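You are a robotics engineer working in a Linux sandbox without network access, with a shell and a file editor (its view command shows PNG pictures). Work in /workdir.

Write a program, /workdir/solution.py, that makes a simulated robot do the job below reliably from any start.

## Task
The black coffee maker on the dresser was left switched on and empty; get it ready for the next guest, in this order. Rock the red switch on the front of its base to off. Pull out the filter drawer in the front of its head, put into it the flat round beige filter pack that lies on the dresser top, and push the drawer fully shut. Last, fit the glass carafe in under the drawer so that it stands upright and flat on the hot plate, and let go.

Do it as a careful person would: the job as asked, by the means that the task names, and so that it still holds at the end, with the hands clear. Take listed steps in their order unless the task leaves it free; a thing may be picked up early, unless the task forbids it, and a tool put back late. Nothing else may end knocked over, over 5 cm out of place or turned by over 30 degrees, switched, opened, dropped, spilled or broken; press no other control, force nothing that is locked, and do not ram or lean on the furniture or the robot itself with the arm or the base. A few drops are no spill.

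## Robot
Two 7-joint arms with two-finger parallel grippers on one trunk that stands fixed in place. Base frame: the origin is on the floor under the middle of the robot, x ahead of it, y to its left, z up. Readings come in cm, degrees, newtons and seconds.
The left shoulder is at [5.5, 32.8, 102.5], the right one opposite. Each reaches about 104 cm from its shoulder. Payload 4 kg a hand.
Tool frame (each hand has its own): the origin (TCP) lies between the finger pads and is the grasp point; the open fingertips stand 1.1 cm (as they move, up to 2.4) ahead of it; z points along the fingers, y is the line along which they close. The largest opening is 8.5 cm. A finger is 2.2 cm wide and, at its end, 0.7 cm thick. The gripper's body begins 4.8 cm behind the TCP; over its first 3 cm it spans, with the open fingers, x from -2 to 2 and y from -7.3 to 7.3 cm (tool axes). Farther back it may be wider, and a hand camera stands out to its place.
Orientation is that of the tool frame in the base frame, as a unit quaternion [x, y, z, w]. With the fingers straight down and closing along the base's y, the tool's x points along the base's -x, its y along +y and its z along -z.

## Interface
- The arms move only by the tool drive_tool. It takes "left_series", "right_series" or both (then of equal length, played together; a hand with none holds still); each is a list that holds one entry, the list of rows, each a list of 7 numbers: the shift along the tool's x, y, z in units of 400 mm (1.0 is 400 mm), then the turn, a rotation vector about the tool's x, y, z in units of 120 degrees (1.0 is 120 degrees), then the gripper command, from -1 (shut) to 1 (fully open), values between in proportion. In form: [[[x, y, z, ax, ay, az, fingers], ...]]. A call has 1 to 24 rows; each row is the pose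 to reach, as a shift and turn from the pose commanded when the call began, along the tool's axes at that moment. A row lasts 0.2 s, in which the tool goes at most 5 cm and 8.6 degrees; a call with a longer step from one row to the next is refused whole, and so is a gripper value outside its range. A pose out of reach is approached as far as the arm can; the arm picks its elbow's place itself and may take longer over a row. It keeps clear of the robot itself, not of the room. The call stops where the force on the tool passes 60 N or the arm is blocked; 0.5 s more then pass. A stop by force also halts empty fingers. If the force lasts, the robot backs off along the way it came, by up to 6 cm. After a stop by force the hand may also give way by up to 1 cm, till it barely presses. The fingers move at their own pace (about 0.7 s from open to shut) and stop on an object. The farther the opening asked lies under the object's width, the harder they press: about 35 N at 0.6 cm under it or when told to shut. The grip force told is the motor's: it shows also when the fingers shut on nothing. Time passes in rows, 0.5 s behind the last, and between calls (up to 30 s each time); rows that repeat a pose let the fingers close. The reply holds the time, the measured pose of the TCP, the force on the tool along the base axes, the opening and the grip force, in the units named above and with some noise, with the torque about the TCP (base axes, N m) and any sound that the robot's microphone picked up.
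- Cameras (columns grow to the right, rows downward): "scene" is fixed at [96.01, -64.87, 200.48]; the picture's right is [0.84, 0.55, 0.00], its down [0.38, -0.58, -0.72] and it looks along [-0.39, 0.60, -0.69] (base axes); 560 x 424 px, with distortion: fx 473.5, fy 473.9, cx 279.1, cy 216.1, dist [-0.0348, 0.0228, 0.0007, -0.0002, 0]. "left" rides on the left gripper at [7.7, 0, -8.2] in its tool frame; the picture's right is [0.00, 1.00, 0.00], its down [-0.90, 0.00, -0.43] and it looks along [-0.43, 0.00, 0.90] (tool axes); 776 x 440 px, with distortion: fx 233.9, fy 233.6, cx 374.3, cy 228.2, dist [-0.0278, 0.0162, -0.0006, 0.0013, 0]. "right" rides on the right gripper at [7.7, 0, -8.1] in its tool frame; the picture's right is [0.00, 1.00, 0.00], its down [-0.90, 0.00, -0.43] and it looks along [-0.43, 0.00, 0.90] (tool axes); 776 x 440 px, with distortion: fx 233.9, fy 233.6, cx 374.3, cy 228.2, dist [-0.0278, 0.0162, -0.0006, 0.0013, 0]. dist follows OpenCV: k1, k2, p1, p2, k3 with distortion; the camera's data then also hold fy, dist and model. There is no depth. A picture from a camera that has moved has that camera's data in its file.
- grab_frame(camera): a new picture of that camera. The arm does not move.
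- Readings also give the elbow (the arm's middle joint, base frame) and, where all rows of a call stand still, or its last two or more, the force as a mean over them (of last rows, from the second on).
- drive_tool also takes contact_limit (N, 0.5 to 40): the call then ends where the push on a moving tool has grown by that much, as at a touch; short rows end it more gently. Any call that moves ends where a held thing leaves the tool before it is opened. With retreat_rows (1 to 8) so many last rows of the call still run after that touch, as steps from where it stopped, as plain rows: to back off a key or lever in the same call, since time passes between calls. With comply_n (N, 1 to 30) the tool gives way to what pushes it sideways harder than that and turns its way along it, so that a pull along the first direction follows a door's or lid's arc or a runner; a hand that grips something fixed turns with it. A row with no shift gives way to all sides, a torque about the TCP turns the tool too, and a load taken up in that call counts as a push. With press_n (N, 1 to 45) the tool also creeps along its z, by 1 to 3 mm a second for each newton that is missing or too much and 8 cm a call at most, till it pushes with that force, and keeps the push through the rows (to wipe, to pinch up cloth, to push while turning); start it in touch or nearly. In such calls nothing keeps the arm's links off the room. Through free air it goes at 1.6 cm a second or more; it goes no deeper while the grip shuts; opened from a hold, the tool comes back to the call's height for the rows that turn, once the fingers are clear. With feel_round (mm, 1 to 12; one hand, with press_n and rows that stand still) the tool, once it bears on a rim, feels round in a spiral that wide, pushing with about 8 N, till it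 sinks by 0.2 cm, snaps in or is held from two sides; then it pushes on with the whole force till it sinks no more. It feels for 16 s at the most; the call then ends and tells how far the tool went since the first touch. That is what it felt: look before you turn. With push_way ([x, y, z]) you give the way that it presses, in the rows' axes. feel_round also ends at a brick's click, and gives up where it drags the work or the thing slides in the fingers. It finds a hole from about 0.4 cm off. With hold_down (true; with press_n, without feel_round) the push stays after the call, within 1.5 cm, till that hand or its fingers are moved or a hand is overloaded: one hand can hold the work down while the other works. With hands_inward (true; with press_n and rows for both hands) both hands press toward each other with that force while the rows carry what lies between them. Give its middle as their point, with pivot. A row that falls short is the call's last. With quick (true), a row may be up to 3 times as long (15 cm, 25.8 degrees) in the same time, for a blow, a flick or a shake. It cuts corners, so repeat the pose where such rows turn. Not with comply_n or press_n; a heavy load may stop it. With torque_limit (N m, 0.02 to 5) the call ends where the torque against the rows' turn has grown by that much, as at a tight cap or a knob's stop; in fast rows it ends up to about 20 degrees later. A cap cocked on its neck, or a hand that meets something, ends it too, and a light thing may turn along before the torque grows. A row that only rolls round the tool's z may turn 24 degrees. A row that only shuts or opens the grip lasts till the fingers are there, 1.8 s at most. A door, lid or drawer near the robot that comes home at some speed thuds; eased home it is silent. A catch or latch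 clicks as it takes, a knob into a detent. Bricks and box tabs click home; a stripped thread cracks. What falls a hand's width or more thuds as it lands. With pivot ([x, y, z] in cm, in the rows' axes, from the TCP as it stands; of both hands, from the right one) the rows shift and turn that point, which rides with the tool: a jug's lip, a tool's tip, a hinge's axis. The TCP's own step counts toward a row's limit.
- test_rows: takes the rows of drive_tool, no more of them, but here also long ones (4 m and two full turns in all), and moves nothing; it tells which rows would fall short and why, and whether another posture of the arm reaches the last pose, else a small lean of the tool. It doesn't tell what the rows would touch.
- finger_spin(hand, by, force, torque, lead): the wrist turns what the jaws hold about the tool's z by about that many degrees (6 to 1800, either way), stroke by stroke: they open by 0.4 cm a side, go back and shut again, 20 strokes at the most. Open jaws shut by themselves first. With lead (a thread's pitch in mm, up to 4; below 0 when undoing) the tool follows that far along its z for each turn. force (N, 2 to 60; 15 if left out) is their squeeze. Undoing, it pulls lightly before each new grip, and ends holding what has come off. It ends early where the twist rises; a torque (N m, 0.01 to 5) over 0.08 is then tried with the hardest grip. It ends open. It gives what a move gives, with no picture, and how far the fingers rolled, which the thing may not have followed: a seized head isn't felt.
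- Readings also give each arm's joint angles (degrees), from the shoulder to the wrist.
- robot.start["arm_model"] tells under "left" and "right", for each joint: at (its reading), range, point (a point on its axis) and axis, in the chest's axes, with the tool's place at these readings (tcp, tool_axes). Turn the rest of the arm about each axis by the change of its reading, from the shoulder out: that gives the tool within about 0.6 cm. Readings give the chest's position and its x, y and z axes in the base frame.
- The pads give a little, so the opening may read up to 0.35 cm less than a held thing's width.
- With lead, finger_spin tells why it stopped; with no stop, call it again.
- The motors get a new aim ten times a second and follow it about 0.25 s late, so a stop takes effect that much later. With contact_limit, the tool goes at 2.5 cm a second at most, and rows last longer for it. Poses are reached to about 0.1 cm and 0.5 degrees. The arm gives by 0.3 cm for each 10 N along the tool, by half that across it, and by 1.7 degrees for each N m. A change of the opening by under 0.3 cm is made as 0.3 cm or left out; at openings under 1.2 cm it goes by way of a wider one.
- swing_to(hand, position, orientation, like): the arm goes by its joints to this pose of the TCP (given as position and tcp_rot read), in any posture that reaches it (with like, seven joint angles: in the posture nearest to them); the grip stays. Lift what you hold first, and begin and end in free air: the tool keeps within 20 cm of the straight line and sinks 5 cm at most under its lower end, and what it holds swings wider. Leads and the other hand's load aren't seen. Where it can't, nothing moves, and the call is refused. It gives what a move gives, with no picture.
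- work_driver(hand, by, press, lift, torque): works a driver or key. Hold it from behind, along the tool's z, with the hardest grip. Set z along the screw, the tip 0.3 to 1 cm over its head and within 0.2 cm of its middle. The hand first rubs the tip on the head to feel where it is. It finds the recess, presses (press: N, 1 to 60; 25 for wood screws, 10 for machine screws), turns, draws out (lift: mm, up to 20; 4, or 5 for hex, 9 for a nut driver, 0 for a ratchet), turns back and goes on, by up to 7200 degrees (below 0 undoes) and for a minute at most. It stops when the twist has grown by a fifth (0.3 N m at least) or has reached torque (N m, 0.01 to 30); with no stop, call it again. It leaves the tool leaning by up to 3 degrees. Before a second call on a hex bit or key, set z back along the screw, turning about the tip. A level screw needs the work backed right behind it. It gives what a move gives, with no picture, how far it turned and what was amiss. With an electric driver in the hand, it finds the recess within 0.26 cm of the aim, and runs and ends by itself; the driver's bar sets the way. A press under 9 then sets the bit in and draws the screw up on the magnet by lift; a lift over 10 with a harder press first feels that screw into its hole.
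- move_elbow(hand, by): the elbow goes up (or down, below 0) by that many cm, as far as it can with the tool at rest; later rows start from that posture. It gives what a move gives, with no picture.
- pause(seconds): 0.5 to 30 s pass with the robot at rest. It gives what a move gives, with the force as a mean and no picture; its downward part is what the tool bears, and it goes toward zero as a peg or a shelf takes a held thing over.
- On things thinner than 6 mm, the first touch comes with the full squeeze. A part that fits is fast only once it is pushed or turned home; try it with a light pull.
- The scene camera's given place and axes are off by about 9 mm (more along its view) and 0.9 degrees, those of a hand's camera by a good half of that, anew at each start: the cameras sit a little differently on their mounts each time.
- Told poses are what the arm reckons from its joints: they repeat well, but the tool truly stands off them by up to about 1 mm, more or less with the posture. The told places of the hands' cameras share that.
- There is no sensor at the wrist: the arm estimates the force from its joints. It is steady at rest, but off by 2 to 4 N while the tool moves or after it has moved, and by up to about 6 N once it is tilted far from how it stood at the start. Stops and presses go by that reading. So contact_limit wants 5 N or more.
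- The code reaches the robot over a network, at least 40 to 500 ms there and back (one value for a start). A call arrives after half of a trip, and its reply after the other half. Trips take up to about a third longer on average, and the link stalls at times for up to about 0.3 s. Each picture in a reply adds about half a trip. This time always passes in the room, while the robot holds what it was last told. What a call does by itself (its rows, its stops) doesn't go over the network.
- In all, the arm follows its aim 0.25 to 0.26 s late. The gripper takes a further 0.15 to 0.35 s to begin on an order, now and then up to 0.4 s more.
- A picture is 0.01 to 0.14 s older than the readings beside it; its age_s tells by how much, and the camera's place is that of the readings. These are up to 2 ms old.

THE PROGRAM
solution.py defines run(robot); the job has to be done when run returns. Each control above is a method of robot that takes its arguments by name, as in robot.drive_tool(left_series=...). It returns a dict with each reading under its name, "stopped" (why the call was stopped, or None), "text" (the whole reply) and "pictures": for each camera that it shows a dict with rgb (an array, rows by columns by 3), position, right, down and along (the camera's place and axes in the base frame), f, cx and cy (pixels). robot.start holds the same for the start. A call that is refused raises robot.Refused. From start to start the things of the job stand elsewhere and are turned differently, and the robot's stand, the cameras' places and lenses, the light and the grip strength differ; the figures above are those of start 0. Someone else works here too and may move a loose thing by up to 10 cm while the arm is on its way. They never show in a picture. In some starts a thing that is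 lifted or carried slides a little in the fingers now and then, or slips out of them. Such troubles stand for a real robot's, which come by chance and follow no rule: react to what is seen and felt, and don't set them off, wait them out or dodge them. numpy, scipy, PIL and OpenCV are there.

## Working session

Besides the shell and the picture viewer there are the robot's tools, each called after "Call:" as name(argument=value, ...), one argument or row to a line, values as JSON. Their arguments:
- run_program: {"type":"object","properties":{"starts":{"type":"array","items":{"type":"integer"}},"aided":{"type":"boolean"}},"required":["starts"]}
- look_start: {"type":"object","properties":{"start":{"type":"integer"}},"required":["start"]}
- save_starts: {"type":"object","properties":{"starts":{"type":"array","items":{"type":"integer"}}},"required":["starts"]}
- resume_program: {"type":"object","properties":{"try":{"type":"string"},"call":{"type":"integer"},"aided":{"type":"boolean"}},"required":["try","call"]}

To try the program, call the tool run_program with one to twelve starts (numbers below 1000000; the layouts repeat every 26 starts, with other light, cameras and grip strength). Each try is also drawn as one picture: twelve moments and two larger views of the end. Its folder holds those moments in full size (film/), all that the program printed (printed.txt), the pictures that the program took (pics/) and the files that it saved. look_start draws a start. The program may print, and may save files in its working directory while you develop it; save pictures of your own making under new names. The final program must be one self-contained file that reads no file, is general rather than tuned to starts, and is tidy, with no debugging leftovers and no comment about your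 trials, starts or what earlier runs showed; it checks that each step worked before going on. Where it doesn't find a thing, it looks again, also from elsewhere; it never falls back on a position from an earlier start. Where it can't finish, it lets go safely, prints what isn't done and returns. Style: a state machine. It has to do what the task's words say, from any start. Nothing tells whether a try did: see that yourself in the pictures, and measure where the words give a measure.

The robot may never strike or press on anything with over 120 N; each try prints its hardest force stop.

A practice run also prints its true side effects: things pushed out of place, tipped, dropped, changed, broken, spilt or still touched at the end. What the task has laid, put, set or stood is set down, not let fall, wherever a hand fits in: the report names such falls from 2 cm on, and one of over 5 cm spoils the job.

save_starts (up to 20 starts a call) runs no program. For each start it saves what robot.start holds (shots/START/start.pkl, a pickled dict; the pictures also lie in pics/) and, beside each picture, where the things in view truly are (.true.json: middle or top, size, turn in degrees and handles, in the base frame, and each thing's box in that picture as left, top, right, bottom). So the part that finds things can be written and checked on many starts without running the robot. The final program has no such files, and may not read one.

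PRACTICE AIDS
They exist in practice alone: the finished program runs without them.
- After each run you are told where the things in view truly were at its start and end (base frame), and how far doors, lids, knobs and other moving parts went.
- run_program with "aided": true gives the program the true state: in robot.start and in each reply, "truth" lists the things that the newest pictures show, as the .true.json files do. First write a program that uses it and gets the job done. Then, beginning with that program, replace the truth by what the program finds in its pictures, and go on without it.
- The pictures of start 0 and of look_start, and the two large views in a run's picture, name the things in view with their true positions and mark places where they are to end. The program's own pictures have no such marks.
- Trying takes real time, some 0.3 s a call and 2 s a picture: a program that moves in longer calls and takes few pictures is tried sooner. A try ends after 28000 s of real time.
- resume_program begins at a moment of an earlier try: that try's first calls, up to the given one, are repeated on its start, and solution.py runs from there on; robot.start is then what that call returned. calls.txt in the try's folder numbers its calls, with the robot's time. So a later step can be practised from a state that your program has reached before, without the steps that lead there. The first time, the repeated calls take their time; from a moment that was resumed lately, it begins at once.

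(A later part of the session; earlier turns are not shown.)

```bash
cd /workdir/dev; cat p4_job.py | tail -n +421
```

```text
            grasp = pack_grasp(pack, heading, pitch)
            way = [backed(grasp, STAND_OFF), grasp, shifted(grasp, 0.8 * UP)]
            solids = self.obstacles(arm, "pack", *support, *left_out, out=out)
            clearance = min(arm.clearance(way, solids, gap=FULL_GAP),
                            arm.clearance(grasp, [], gap=FULL_GAP, touch=self.only(*support)) + 1.0)
            penalty = abs(heading - bearing(pack.origin - arm.shoulder)) / 60.0 + (pitch - 30.0) / 15.0
            return clearance, penalty - (entries[arm].choice[1] / 8.0 if entries[arm] else 0.0)
        return self.best(list(itertools.product(maker.yaw + np.arange(-80, 81, 10), (30, 36, 44))), rate)

    def take_pack(self):
        choice = self.close_in("pack", lambda: self.take_turn(self.plan_pack(), "take the pack"), pack_grasp, FULL_GAP)
        arm, pack = self.arm, self.sight.pack
        grasp = pack_grasp(pack, *choice)
        arm.go(shifted(grasp, 1.5 * UP - 0.5 * level(choice[0])), step=1.0)
        if arm.feel(shifted(grasp, 0.5 * UP)):
            raise Setback("a finger came down on the pack")
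        if arm.feel(shifted(grasp, -0.55 * UP), step=0.15):
            grasp[2] = arm.position[2] + 0.15
        arm.go(grasp)
        arm.grip(PACK_GAP - 0.8)
        if not PACK_GAP - 0.35 < arm.gap < PACK_GAP + 0.5:
            arm.grip(FULL_GAP)
            raise Setback("the fingers missed the pack")
        self.held, self.pack_pitch = "pack", choice[1]
        ring = [pack.at([0.0, 0.0, PACK_HEIGHT / 2.0]) + 2.8 * level(angle) for angle in range(0, 360, 30)]
        arm.load = load_balls(grasp, ring, 0.9)
        arm.go(shifted(grasp, 0.8 * UP), step=0.5)

    def set_pack_aside(self):
        """Lays the held pack on a free spot beside the drawer's way."""
        arm, maker = self.arm, self.sight.maker
        solids = self.obstacles(arm, "dresser", out=DRAWER_TRAVEL)

        def pose(x, y, turn):
            return pack_grasp(Place(maker.at([x, y, 0.0])), maker.yaw + turn, self.pack_pitch)

        def rate(arm, x, y, turn):
            way = [pose(x, y, turn), backed(pose(x, y, turn), STAND_OFF)]
            return arm.clearance(way, solids, gap=FULL_GAP) - 1.0, np.linalg.norm(way[0][:3] - arm.position) / 15.0
        plan = self.best(list(itertools.product((-14, -19), (11, 15, -11, -15), (-45, -20, 0, 20, 45))), rate, [arm])
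        if plan is None:
            raise Setback("there is no free spot for the pack")
        spot = pose(*plan.choice)
        self.carry(shifted(spot, 0.8 * UP), self.obstacles(arm))
        arm.feel(spot)
        self.release(FULL_GAP)
        self.sight.pack = Place(maker.at([*plan.choice[:2], 0.0]))
        arm.go(backed(spot, STAND_OFF), step=1.5)
        self.look()

    def shift_pack(self):
        """Takes the pack from where it is in the way, or would be out of reach under the open drawer."""
        if self.sight.pack is None:
            self.search("pack")
        if self.plan_pack() is None and self.plan_pack("glass", "handle"):
            return self.shift_carafe
        self.take_pack()
        self.set_pack_aside()
        return self.next_step()

    def pack_in_drawer(self):
        sight = self.sight
        spot = sight.pack and sight.maker.local(sight.pack.origin) - [-sight.out, 0.0, DRAWER_FLOOR]
        return "pack" in sight.seen and np.abs(spot[:2]).max() < 2.0 and abs(spot[2]) < 1.0

    def load_pack(self):
        sight = self.sight
        if sight.pack is None:
            self.search("pack")
        if not self.pack_in_drawer():
            if self.plan_pack(out=DRAWER_TRAVEL) is None:
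                if self.plan_pack(out=0.0):
                    return self.shut_drawer if sight.out > 1.0 else self.shift_pack
                if self.plan_pack("glass", "handle", out=0.0):
                    return self.shift_carafe
            if sight.out < DRAWER_TRAVEL - 0.5:
                return self.open_drawer
            self.take_pack()
            self.lower_pack()
            if not self.pack_in_drawer():
                raise Setback("the pack does not lie in the drawer")
        return self.done(LOAD)

    def lower_pack(self):
        arm, sight = self.arm, self.sight
        choice = self.take_turn(self.plan_entry(arm), "reach into the drawer")
        self.carry(self.drawer_entry(*choice)[0], self.obstacles(arm))
        self.look()
        over, rim, deep, deepest = self.drawer_entry(*choice)
        arm.go(rim, step=0.7)
        if arm.feel(deep, step=0.5) or arm.feel(deepest):
            arm.go(shifted(arm.pose, 0.15 * UP))
        if arm.position[2] > rim[2] - 0.6:
            arm.go(over, step=1.0)
            raise Setback("the pack does not go down into the drawer")
        self.release(arm.gap + 0.45)
        sight.pack = Place(sight.maker.at([-sight.out, 0.0, DRAWER_FLOOR]))
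        arm.go(rim, over, step=1.0)
        self.look()

    # ------------------------------------------------------------ states: the carafe

    def plan_carafe(self, to_plate):
        """The grasp of the handle, and how the carafe is turned on the plate if it is to go there at once."""
        carafe, maker, plans = self.sight.carafe, self.sight.maker, []
        for arm in self.arms:
            solids = self.obstacles(arm, "glass", "handle")

            def rate(arm, slant, pitch, turn):
                spots = (ENTRY_X, 0, CARRY_LIFT), (ENTRY_X, 0, ENTRY_LIFT), (0, 0, ENTRY_LIFT), (0, 0, PLATE_TOP)
                way = [handle_grasp(maker.moved([*spot, turn]), slant, pitch) for spot in spots]
                room = arm.clearance(way + [backed(way[-1], STAND_OFF)], solids, gap=HANDLE_GAP) if to_plate else 1.5
                return room, penalty + (turn / 90.0) ** 2
            grasps = list(itertools.product(range(-100, 101, 10), (14, 22, 32)))
            for slant, pitch in grasps + ([] if to_plate else [(OVER_GLASS, 40), (OVER_GLASS, 46)]):
                grasp = handle_grasp(carafe, slant, pitch)
                room = arm.clearance([backed(grasp, STAND_OFF), grasp], solids + glass_solids(carafe), gap=HANDLE_GAP)
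                spare = arm.posture(shifted(grasp, CARRY_LIFT * UP)[None])[2][0]
                if min(room, spare) > LEAST_CLEARANCE and abs(wrap(grasp[3] - maker.yaw)) < 110.0:
                    penalty = (slant / 80.0) ** 2 + abs(pitch - 20.0) / 30.0 - min(room, 1.5) - min(spare / 5.0, 0.4)
                    penalty += (wrap(grasp[3] - bearing(carafe.origin - arm.shoulder)) / 70.0) ** 2
                    turns = [turn for turn in range(-75, 76, 15) if abs(turn + slant) <= 60] if to_plate else [0]
                    plans.append(self.best([(slant, pitch, turn) for turn in turns], rate, [arm]))
        return max(filter(None, plans), key=lambda plan: plan.score, default=None)

    def take_carafe(self, to_plate):
        """Grips the handle and lifts the carafe just off the dresser; returns the turn planned for the plate."""
        choice = self.close_in("carafe", lambda: self.take_turn(self.plan_carafe(to_plate), "take the carafe"),
                               handle_grasp, HANDLE_GAP)
        arm, sight = self.arm, self.sight
        grasp = handle_grasp(sight.carafe, *choice[:2])
        arm.go(grasp, step=0.8)
        arm.grip(0.0)
        if not 0.7 < arm.gap < 1.8:
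            arm.grip(HANDLE_GAP)
            raise Setback("the fingers missed the handle")
        self.held, sight.hang = "carafe", hang_of(sight.carafe, grasp)
        arm.go(shifted(grasp, (CARRY_LIFT if self.held_spot()[2] < 1.0 else ENTRY_LIFT - PLATE_TOP) * UP), step=0.5)
        self.draw_carafe_out()
        return choice[2]

    def held_spot(self):
        """Where the held carafe is in the machine's frame: x, y, z and its turn."""
        maker, carafe = self.sight.maker, hanging(self.arm, self.sight.hang)
        return *maker.local(carafe.origin), wrap(carafe.yaw - maker.yaw)

    def held_at(self, *spot):
        """The hand's pose with the carafe, as it hangs now, upright at such a spot."""
        return holding(self.sight.maker.moved(spot), self.sight.hang)

    def watch_carafe(self):
        """Looks how the carafe hangs, so that the next moves make up for any slip."""
        self.look()
        if "carafe" not in self.sight.seen:
            raise Setback("the carafe does not show in the fingers")
        origin, _, _, above = self.sight.hang
        self.arm.load = np.array([[*origin + 6.0 * (above - origin), CARAFE_RADIUS]])

    def bring_carafe(self, *spots):
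        """Moves the carafe gently from spot to spot, upright; tells whether it met something."""
        arm, way = self.arm, [self.held_at(*spot) for spot in spots]
        if arm.distances(way, self.obstacles(arm), load=NO_LOAD)[:, :-1].min() < 0.0:
            raise Setback("the carafe hangs too far askew in the fingers")
        return arm.feel(*way, step=0.5)

    def draw_carafe_out(self):
        """Brings the held carafe upright and low over the dresser; from over the machine's base it goes forward."""
        x, y, z, _ = self.held_spot()
        if z > CARRY_LIFT + 0.3 and x > ENTRY_X + 1.0 and abs(y) < 10.0:
            self.arm.go(shifted(self.arm.pose, (ENTRY_X - x) * level(self.sight.maker.yaw)), step=1.0)
        self.watch_carafe()
        x, y, _, turn = self.held_spot()
        self.bring_carafe((x, y, CARRY_LIFT, turn))

    def carry_solids(self):
        """The obstacles for a carafe that is carried low: what lies on the dresser counts as tall."""
        solids = self.obstacles(self.arm, "dresser", "pack") + base_solids(self.sight.maker, 8.0)
        return solids + (pack_solids(self.sight.pack, 6.0) if LOAD in self.to_do and self.sight.pack else [])

    def set_carafe_down(self, x, y, z, turn):
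        """Lowers the carafe till it stands at a spot, lets go of it and draws the hand back."""
        self.watch_carafe()
        self.bring_carafe((x, y, z + 0.7, turn), (x, y, z - 0.15, turn))
        x, y, _, turn = self.held_spot()
        self.release(HANDLE_GAP)
        self.sight.carafe = self.sight.maker.moved([x, y, z, turn])
        self.arm.go(backed(self.arm.pose, STAND_OFF), step=1.2)
        self.look()

    def set_carafe_aside(self):
        """Stands the held carafe on a free spot, turned so that it is easy to take again."""
        self.draw_carafe_out()
        arm, solids, standing = self.arm, self.carry_solids(), self.obstacles(self.arm)

        def rate(arm, x, y, turn):
            pose = self.held_at(x, y, 0.0, turn)
            clearance = min(arm.clearance(shifted(pose, CARRY_LIFT * UP), solids) - 1.0,
                            arm.clearance([backed(pose, STAND_OFF), pose], standing, gap=HANDLE_GAP, load=NO_LOAD))
            return clearance, abs(turn) / 45.0 + np.linalg.norm(pose[:3] - arm.position) / 12.0
        spots = list(itertools.product((-4, -10, -16), (-30, -24, -18)))
        spots += [(ENTRY_X - 0.5, y) for y in (-8, 0) if self.to_do == [FIT]]
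        plan = self.best([(*spot, turn) for spot in spots for turn in range(-135, 136, 15)], rate, [arm])
        if plan is None:
            raise Setback("there is no free spot for the carafe")
        x, y, turn = plan.choice
        self.carry(self.held_at(x, y, CARRY_LIFT, turn), solids, flat=True)
        self.set_carafe_down(x, y, 0.0, turn)

    def shift_carafe(self):
        """Takes the carafe from where it is in the way, or turns its handle to where it can be held better."""
        self.take_carafe(to_plate=False)
        self.set_carafe_aside()
        return self.next_step()

    def carafe_on_plate(self):
        if "glass" not in self.sight.seen:
            self.search("glass")
        x, y, z = self.sight.maker.local(self.sight.carafe.origin)
        return math.hypot(x, y) < 0.9 and abs(z - PLATE_TOP) < 0.5

    def fit_carafe(self):
        if not self.carafe_on_plate():
            if self.plan_carafe(to_plate=True) is None:
                return self.shift_carafe
            turn = self.take_carafe(to_plate=True)
            self.carry(self.held_at(ENTRY_X, 0.0, CARRY_LIFT, turn), self.carry_solids(), flat=True)
            for before, x in zip(ENTRY_STAGES, ENTRY_STAGES[1:]):
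                self.watch_carafe()
                if self.bring_carafe((before, 0.0, ENTRY_LIFT, turn), (x, 0.0, ENTRY_LIFT, turn)):
                    raise Setback("the carafe touches the machine")
            self.set_carafe_down(0.0, 0.0, PLATE_TOP, turn)
            if not self.carafe_on_plate():
                raise Setback("the carafe does not stand in the middle of the plate")
        return self.done(FIT)

    # ------------------------------------------------------------ states: the end

    def review(self):
        """Looks from the front whether all still holds."""
        self.look_from([(-22, 0, 17, 0, 25), (-24, 0, 22, 0, 25)])
        undone = {SWITCH: self.sight.lamp_on, SHUT: self.sight.out > 0.3, FIT: not self.carafe_on_plate()}
        self.to_do = [step for step in undone if undone[step]]
        return self.next_step() if self.to_do else None


def run(robot):
    Job(robot).run()
```

```bash
cd /workdir/dev; cat p3a_view.py p3b_models.py
```

```text
# ---------------------------------------------------------------- pictures
# A thing is drawn as convex parts. Their outlines are laid over a picture and moved till they fit its edges.

# Weights for the change of red, green and blue on the way out of a part. FAINT takes any change, and a small one.
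DARK, BLACK, RED = (1.0, 0.0, 0.0), (0.55, 0.0, 0.0), (-0.8, 0.8, 0.0)
BRIGHT, PALE, FAINT = (-0.33, -0.33, -0.33), (0.0, -0.5, -0.5), (0.0, 0.0, 0.0)
CLEAR_EDGE = 0.16

Part = collections.namedtuple("Part", "corners colour layer")
Part.__doc__ = "No outline is looked for where colour is None, or under another part of the same or a higher layer."
Trace = collections.namedtuple("Trace", "blend ahead colours")
Trace.__doc__ = "Points of an outline, and points just ahead of them along it, as blends of the parts' corners."


def box(low, high, bevel=0.0):
    """The corners of a box with bevelled edges."""
    middle, half = np.add(high, low) / 2.0, np.abs(np.subtract(high, low)) / 2.0
    signs = np.array(list(itertools.product((-1, 1), repeat=3)))
    return middle + np.vstack([signs * (half - bevel * (1.0 - axis)) for axis in np.eye(3)[:3 if bevel else 1]])


def rings(*profile, count=36):
    """Points on level circles round the z axis, each given as (radius, height)."""
    angles = np.linspace(0.0, 2.0 * math.pi, count, endpoint=False)
    return np.vstack([np.column_stack([radius * np.cos(angles), radius * np.sin(angles), np.full(count, height)])
                      for radius, height in profile])


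def rod(first, last, radius):
    """Points round both ends of a rod."""
    turn = Rotation.align_vectors([np.subtract(last, first)], [UP])[0]
    return turn.apply(rings((radius, 0.0), (radius, math.dist(first, last)), count=12)) + first


def corners_of(parts):
    return np.vstack([part.corners for part in parts])


def posed(points, poses):
    """Points turned and shifted by one pose [x, y, z, yaw, pitch, roll], or by each of several."""
    poses = np.asarray(poses, float)
    turns = Rotation.from_euler("ZYX", poses[..., 3:6], degrees=True).as_matrix()
    return points @ np.swapaxes(turns, -1, -2) + poses[..., None, :3]


def placed(parts, frame, pose=np.zeros(6)):
    """The parts at a pose in a frame, which is a function from its own points to those of the room."""
    corners = np.split(frame(posed(corners_of(parts), pose)), np.cumsum([len(part.corners) for part in parts]))
    return [part._replace(corners=points) for part, points in zip(parts, corners)]


def grid(step, *ranges):
    """All poses within these ranges of their first numbers, at this step (one for all, or one each)."""
    ranges = list(ranges) + [(0.0, 0.0)] * (6 - len(ranges))
    lines = [np.arange(low, high + 1e-6, pace) for (low, high), pace in zip(ranges, np.resize(step, 6))]
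    return np.stack(np.meshgrid(*lines), -1).reshape(-1, 6)


class View:
    """A picture with its camera. The mount is how that camera truly sits: a shift and a turn in its own axes."""

    def __init__(self, picture, mount):
        self.rgb = cv2.GaussianBlur(picture["rgb"].astype(np.float32), (0, 0), 0.6)
        self.soft = cv2.GaussianBlur(self.rgb, (0, 0), 1.1)
        self.focal = np.array([picture["f"], picture.get("fy", picture["f"])])
        self.centre = np.array([picture["cx"], picture["cy"]])
        self.lens = np.array(picture.get("dist", np.zeros(5)), float)
        self.told = (np.array(picture["position"], float),
                     Rotation.from_matrix(np.column_stack([picture["right"], picture["down"], picture["along"]])))
        self.covered = np.zeros(self.rgb.shape[:2], np.uint8)
        self.seat(mount)

    def seat(self, mount):
        self.eye = self.told[0] + self.told[1].apply(mount[:3])
        self.axes = (self.told[1] * Rotation.from_rotvec(mount[3:], degrees=True)).as_matrix()

    def depth(self, points):
        return (points - self.eye) @ self.axes[:, 2]

    def project(self, points):
        seen = (points - self.eye) @ self.axes
        x, y = np.moveaxis(seen[..., :2] / np.maximum(seen[..., 2:], 0.05), -1, 0)
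        k1, k2, p1, p2, k3 = self.lens
        r2 = np.minimum(x * x + y * y, 4.5)
        gain = 1.0 + r2 * (k1 + r2 * (k2 + r2 * k3)) + 2.0 * np.clip(p1 * y + p2 * x, -0.02, 0.02)
        return np.stack([x * gain + p2 * r2, y * gain + p1 * r2], -1) * self.focal + self.centre

    def ray(self, pixel):
        flat = cv2.undistortPoints(((pixel - self.centre) / self.focal).reshape(1, 1, 2), np.eye(3), self.lens)
        way = self.axes @ np.r_[flat.ravel(), 1.0]
        return way / np.linalg.norm(way)

    def colours(self, pixels, soft=False):
        spots = np.zeros((pixels[..., 0].size // 1024 + 1, 1024, 2), np.float32)
        spots.ravel()[:pixels.size] = np.clip(pixels, -9.0, 9999.0).ravel()
        source = self.soft if soft else self.rgb
        found = cv2.remap(source, spots, None, cv2.INTER_LINEAR, borderMode=cv2.BORDER_REPLICATE)
        return found.reshape(-1, 3)[:pixels[..., 0].size].reshape(*pixels.shape[:-1], 3)

    def free(self, pixels):
        """Which pixels lie in the picture and are not covered."""
        size = np.array(self.covered.shape[::-1])
        inner = np.clip(pixels, 2, size - 3)
        return np.all(inner == pixels, -1) & (self.covered[inner[..., 1].astype(int), inner[..., 0].astype(int)] == 0)

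    def cover(self, parts, margin=2):
        """Marks the pixels of these parts as covered."""
        for part in parts:
            outline = cv2.convexHull(np.clip(self.project(part.corners), -3000, 3000).round().astype(np.int32))
            cv2.fillConvexPoly(self.covered, outline, 1)
            cv2.polylines(self.covered, [outline], True, 1, 2 * margin + 1)

    def trace(self, parts, spacing, solids):
        """The outline of the parts as far as it shows past each other, the solids and what is covered."""
        corners = corners_of(parts)
        pixels = np.clip(self.project(corners), -3000, 3000).astype(np.float32)
        starts = np.cumsum([0] + [len(part.corners) for part in parts])
        hulls = [first + cv2.convexHull(pixels[first:last], returnPoints=False).ravel()
                 for first, last in zip(starts, starts[1:])]
        rows = [np.zeros((0, 7))]
        for index, (part, hull) in enumerate(zip(parts, hulls)):
            if part.colour is not None and self.depth(part.corners).min() > 1.5:
                following = np.roll(hull, -1)
                run = np.r_[0.0, np.cumsum(np.linalg.norm(pixels[following] - pixels[hull], axis=1))]
                marks = np.interp(np.arange(spacing / 2.0, run[-1], spacing), run, range(len(run)))
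                side, kind = marks.astype(int), np.tile([index, *part.colour], (len(marks), 1))
                rows.append(np.column_stack([hull[side], following[side], marks - side, kind]))
        rows = np.vstack(rows)
        first, last, owner = rows[:, [0, 1, 3]].astype(int).T
        step = np.eye(len(corners))[last] - np.eye(len(corners))[first]
        blend = np.eye(len(corners))[first] + rows[:, 2:3] * step
        spots, layers = self.project(blend @ corners), np.array([part.layer for part in parts])[owner]
        shows = self.free(spots)
        for index, (part, hull) in enumerate(zip(parts, hulls)):
            sides = np.roll(pixels[hull], -1, 0) - pixels[hull]
            outward = sides[:, ::-1] * [1.0, -1.0] / np.maximum(np.linalg.norm(sides, axis=1), 1e-6)[:, None]
            under = (spots @ outward.T - np.sum(pixels[hull] * outward, 1)).max(1) < 1.5
            shows &= ~(under & (owner != index) & (layers <= part.layer))
        for solid in solids:
            shows &= ~solid.hides(blend @ corners, self.eye)
        return Trace(blend[shows], (blend + 0.02 * step)[shows], rows[shows, 4:])

    def across(self, points, ahead):
        """The pixels of an outline's points, and the ways out of it there."""
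        pixels = self.project(points)
        along = self.project(ahead) - pixels
        return pixels, along[..., ::-1] * [1.0, -1.0] / (np.linalg.norm(along, axis=-1, keepdims=True) + 1e-12)

    @staticmethod
    def contrast(inside, outside, colours, faint_gain=1.0):
        change = outside - inside
        return np.where(colours.any(-1), np.sum(change * colours, -1), faint_gain * np.sqrt(np.mean(change ** 2, -1)))

    def support(self, points, ahead, colours, slack):
        """For each point of outlines that may be off by slack (cm), how clear an edge it has; 0 if it doesn't show."""
        pixels, outward = self.across(points, ahead)
        out = outward * np.clip(slack * self.focal[0] / np.maximum(self.depth(points), 1.0), 1.5, 12.0)[..., None]
        on = out[..., ::-1] * [1.0, -1.0]
        inside, outside, before, after = (self.colours(pixels + way, soft=True) for way in (-out, out, -on, on))
        scale = 2.0 * CLEAR_EDGE * ((inside + outside).mean(-1) / 2.0 + 25.0)
        across, along = self.contrast(inside, outside, colours), self.contrast(before, after, np.array(FAINT))
        return (np.tanh(across / scale) - 0.7 * np.tanh(along / scale)) * self.free(pixels)

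    def search(self, parts, frame, poses, slack, solids=()):
        """The best of these poses and its score. They must be alike enough for the parts to show one outline."""
        trace, corners = self.trace(placed(parts, frame, poses[len(poses) // 2]), 7.0, solids), corners_of(parts)
        pick = slice(None, None, len(trace.blend) // 120 + 1)
        points, ahead = (frame(posed(blend[pick] @ corners, poses)) for blend in trace[:2])
        scores = self.support(points, ahead, trace.colours[pick], slack).sum(1) / (points.shape[1] + 8.0)
        return poses[np.argmax(scores)], scores.max()

    def match(self, points, ahead, colours, reach):
        """Looks across an outline for edges; returns their pixels, the ways out, and how clear they are."""
        pixels, outward = self.across(points, ahead)
        offsets = np.arange(-reach - 1.5, reach + 1.6, 0.5)
        profile = self.colours(pixels[:, None] + offsets[:, None] * outward[:, None])
        slope = self.contrast(profile[:, :-4], profile[:, 4:], colours[:, None], faint_gain=2.0)
        before, here, after = slope[:, :-2], slope[:, 1:-1], slope[:, 2:]
        clear = np.where((here >= before) & (here > after), here / (profile[:, 3:-3].mean(-1) + 25.0), 0.0)
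        nearness = 1.0 / (1.0 + (offsets[3:-3] / reach) ** 2)
        pick = np.arange(len(pixels)), np.argmax(np.sqrt(np.maximum(clear, 0.0)) * nearness, 1)
        bend = np.maximum(2.0 * here[pick] - before[pick] - after[pick], 1e-6)
        offset = offsets[3:-3][pick[1]] + 0.25 * np.clip((after[pick] - before[pick]) / bend, -1.0, 1.0)
        return pixels + offset[:, None] * outward, outward, np.clip(clear[pick] / CLEAR_EDGE, 0.0, 1.0)


def fit(models, start, spread, reaches, solids=(), spacing=5.0):
    """Adjusts numbers, from a start that is good to about spread, till outlines lie on the pictures' edges.

    Each model is a view and a function that makes its parts from the numbers. Returns the numbers
    and, for each point of the outlines, how well it lies on an edge (0 to 1).
    """
    start, spread = np.array(start, float), np.array(spread, float)
    steps = np.diag(spread)[spread > 0.0]
    change = np.zeros(len(steps))
    for reach in reaches:
        numbers, blocks = start + change @ steps, []
        for view, make in models:
            parts = make(numbers)
            trace, corners = view.trace(parts, spacing, solids), corners_of(parts)
            found, outward, clear = view.match(trace.blend @ corners, trace.ahead @ corners, trace.colours, reach)
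            misses = [np.sum((view.project(trace.blend @ corners_of(make(numbers + nudge))) - found) * outward, 1)
                      for nudge in [*(0.01 * steps), 0.0]]
            blocks.append(np.column_stack([clear, misses[-1], *[(miss - misses[-1]) / 0.01 for miss in misses[:-1]]]))
        blocks = np.vstack(blocks)
        clear, slopes, before = blocks[:, 0] ** 2, blocks[:, 2:], change
        for tolerance in np.geomspace(reach, 0.3 * reach, 6):
            misses = blocks[:, 1] + slopes @ (change - before)
            weighed = slopes.T * clear / (1.0 + (misses / tolerance) ** 2) ** 2 / (2.0 + 0.5 * reach)
            firmness = weighed @ slopes + np.eye(len(steps))
            change = change - np.linalg.solve(firmness, weighed @ misses + change)
    return start + change @ steps, clear * np.exp(-(misses / 1.2) ** 2)


# ---------------------------------------------------------------- how the things look

def finger_parts(gap):
    """The light upper faces of the fingers, in the tool frame."""
    tip, half = finger_tip(gap), gap / 2.0
    return [Part(box((1.17, side * (half + 0.14), tip - 3.79), (1.17, side * (half + 0.65), tip - 0.34)), BRIGHT, 0)
            for side in (-1, 1)]


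def hand_parts(gap):
    """All of the hand that its camera sees."""
    tip, half = finger_tip(gap), gap / 2.0
    shapes = [box((-3, -4, -7), (3, 4, -4.9))]
    for side in (-1, 1):
        shapes += [box((-1.1, side * half, tip - 3.9), (1.1, side * (half + 1.2), tip - 0.1)),
                   np.vstack([box((-1.7, side * (half - 0.1), tip - 5.5), (1.7, side * (half + 2.8), tip - 4.0)),
                              box((-2, side * 0.3, -8), (2, side * 7.5, -8))])]
    return [Part(corners, None, 0) for corners in shapes]


BODY_PARTS = [
    Part(np.vstack([box((-6.6, -6.05, 0), (14.5, 6.05, 0)), box((-5.9, -6.25, 1.85), (14.5, 6.25, 1.85))]), DARK, 0),
    Part(box((5.9, -5.92, 1), (7.7, 5.92, 20), 0.2), DARK, 0),
    Part(box((7.7, -5.6, 2), (14.3, 5.6, 18.4)), None, 0),
    Part(box((-4.8, 5.32, 13.83), (6, 6.06, 20), 0.2), DARK, 0),
    Part(box((-4.8, -6.06, 13.83), (6, -5.32, 20), 0.2), DARK, 0),
    Part(box((-5.56, -6.19, 20.04), (7.09, 6.19, 21.57), 0.34), DARK, 0),
    Part(box((-5.69, -6.37, 20.77), (7.3, 6.37, 21.07)), None, 0),
    Part(box((-5.69, -6.37, 20.77), (-5.49, 6.37, 21.07)), BRIGHT, 1),
    Part(box((-7.06, -5.06, 0.56), (-6.3, -2.89, 1.9)), RED, 1)]
DRAWER_PARTS = [
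    Part(np.vstack([rings((2.1, 14.45), (2.3, 19.37), count=12) + corner
                    for corner in box((-2.62, -2.9, 0), (2.62, 2.9, 0))[::2]]), DARK, 0),
    Part(box((-7.75, -2.43, 16.77), (0, 2.43, 17.59), 0.2), DARK, 0)]
PACK_PARTS = [Part(rings((3.78, 0.74), (2.4, PACK_HEIGHT)), PALE, 0)]
GLASS_PARTS = [Part(rings((3.97, 0.0), (4.55, 0.68), (5.1, 1.92), (5.05, 5.9), (4.65, 7.76)), FAINT, 0),
               Part(rings((4.65, 7.76), (4.16, 9.7)), FAINT, 1), Part(rings((4.14, 9.76)), FAINT, 2)]
HANDLE_LINE = [(-4.27, 0, 9.03), (-7.55, 0, 8.87), (-8.56, 0, 7.89), (-8.3, 0, 2.54)]
HANDLE_PARTS = [Part(rod(first, last, 0.57), BLACK, 3) for first, last in zip(HANDLE_LINE, HANDLE_LINE[1:])]
CARAFE_PARTS = GLASS_PARTS + HANDLE_PARTS


def maker_parts(out):
    return BODY_PARTS + [part._replace(corners=part.corners - [out, 0.0, 0.0]) for part in DRAWER_PARTS]


def arcs(*rows):
    """Points, points just ahead of them and colours on level arcs round -x: (radius, height, half angle, colour)."""
    pieces = []
    for radius, height, half, colour in rows:
        angles = np.radians(180.0 - np.arange(7.5 - half, half, 15.0))
        pieces.append(np.hstack([np.column_stack([radius * np.cos(at), radius * np.sin(at), np.full(len(at), height)])
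                                 for at in (angles, angles - 0.01)] + [np.tile(colour, (len(angles), 1))]))
    return np.split(np.vstack(pieces), 3, axis=1)


PACK_ARCS = arcs((3.78, 0.74, 180, PALE))
CARAFE_ARCS = arcs((4.14, 9.76, 180, FAINT), (4.65, 7.76, 75, FAINT), (5.0, 1.7, 90, PALE))
```

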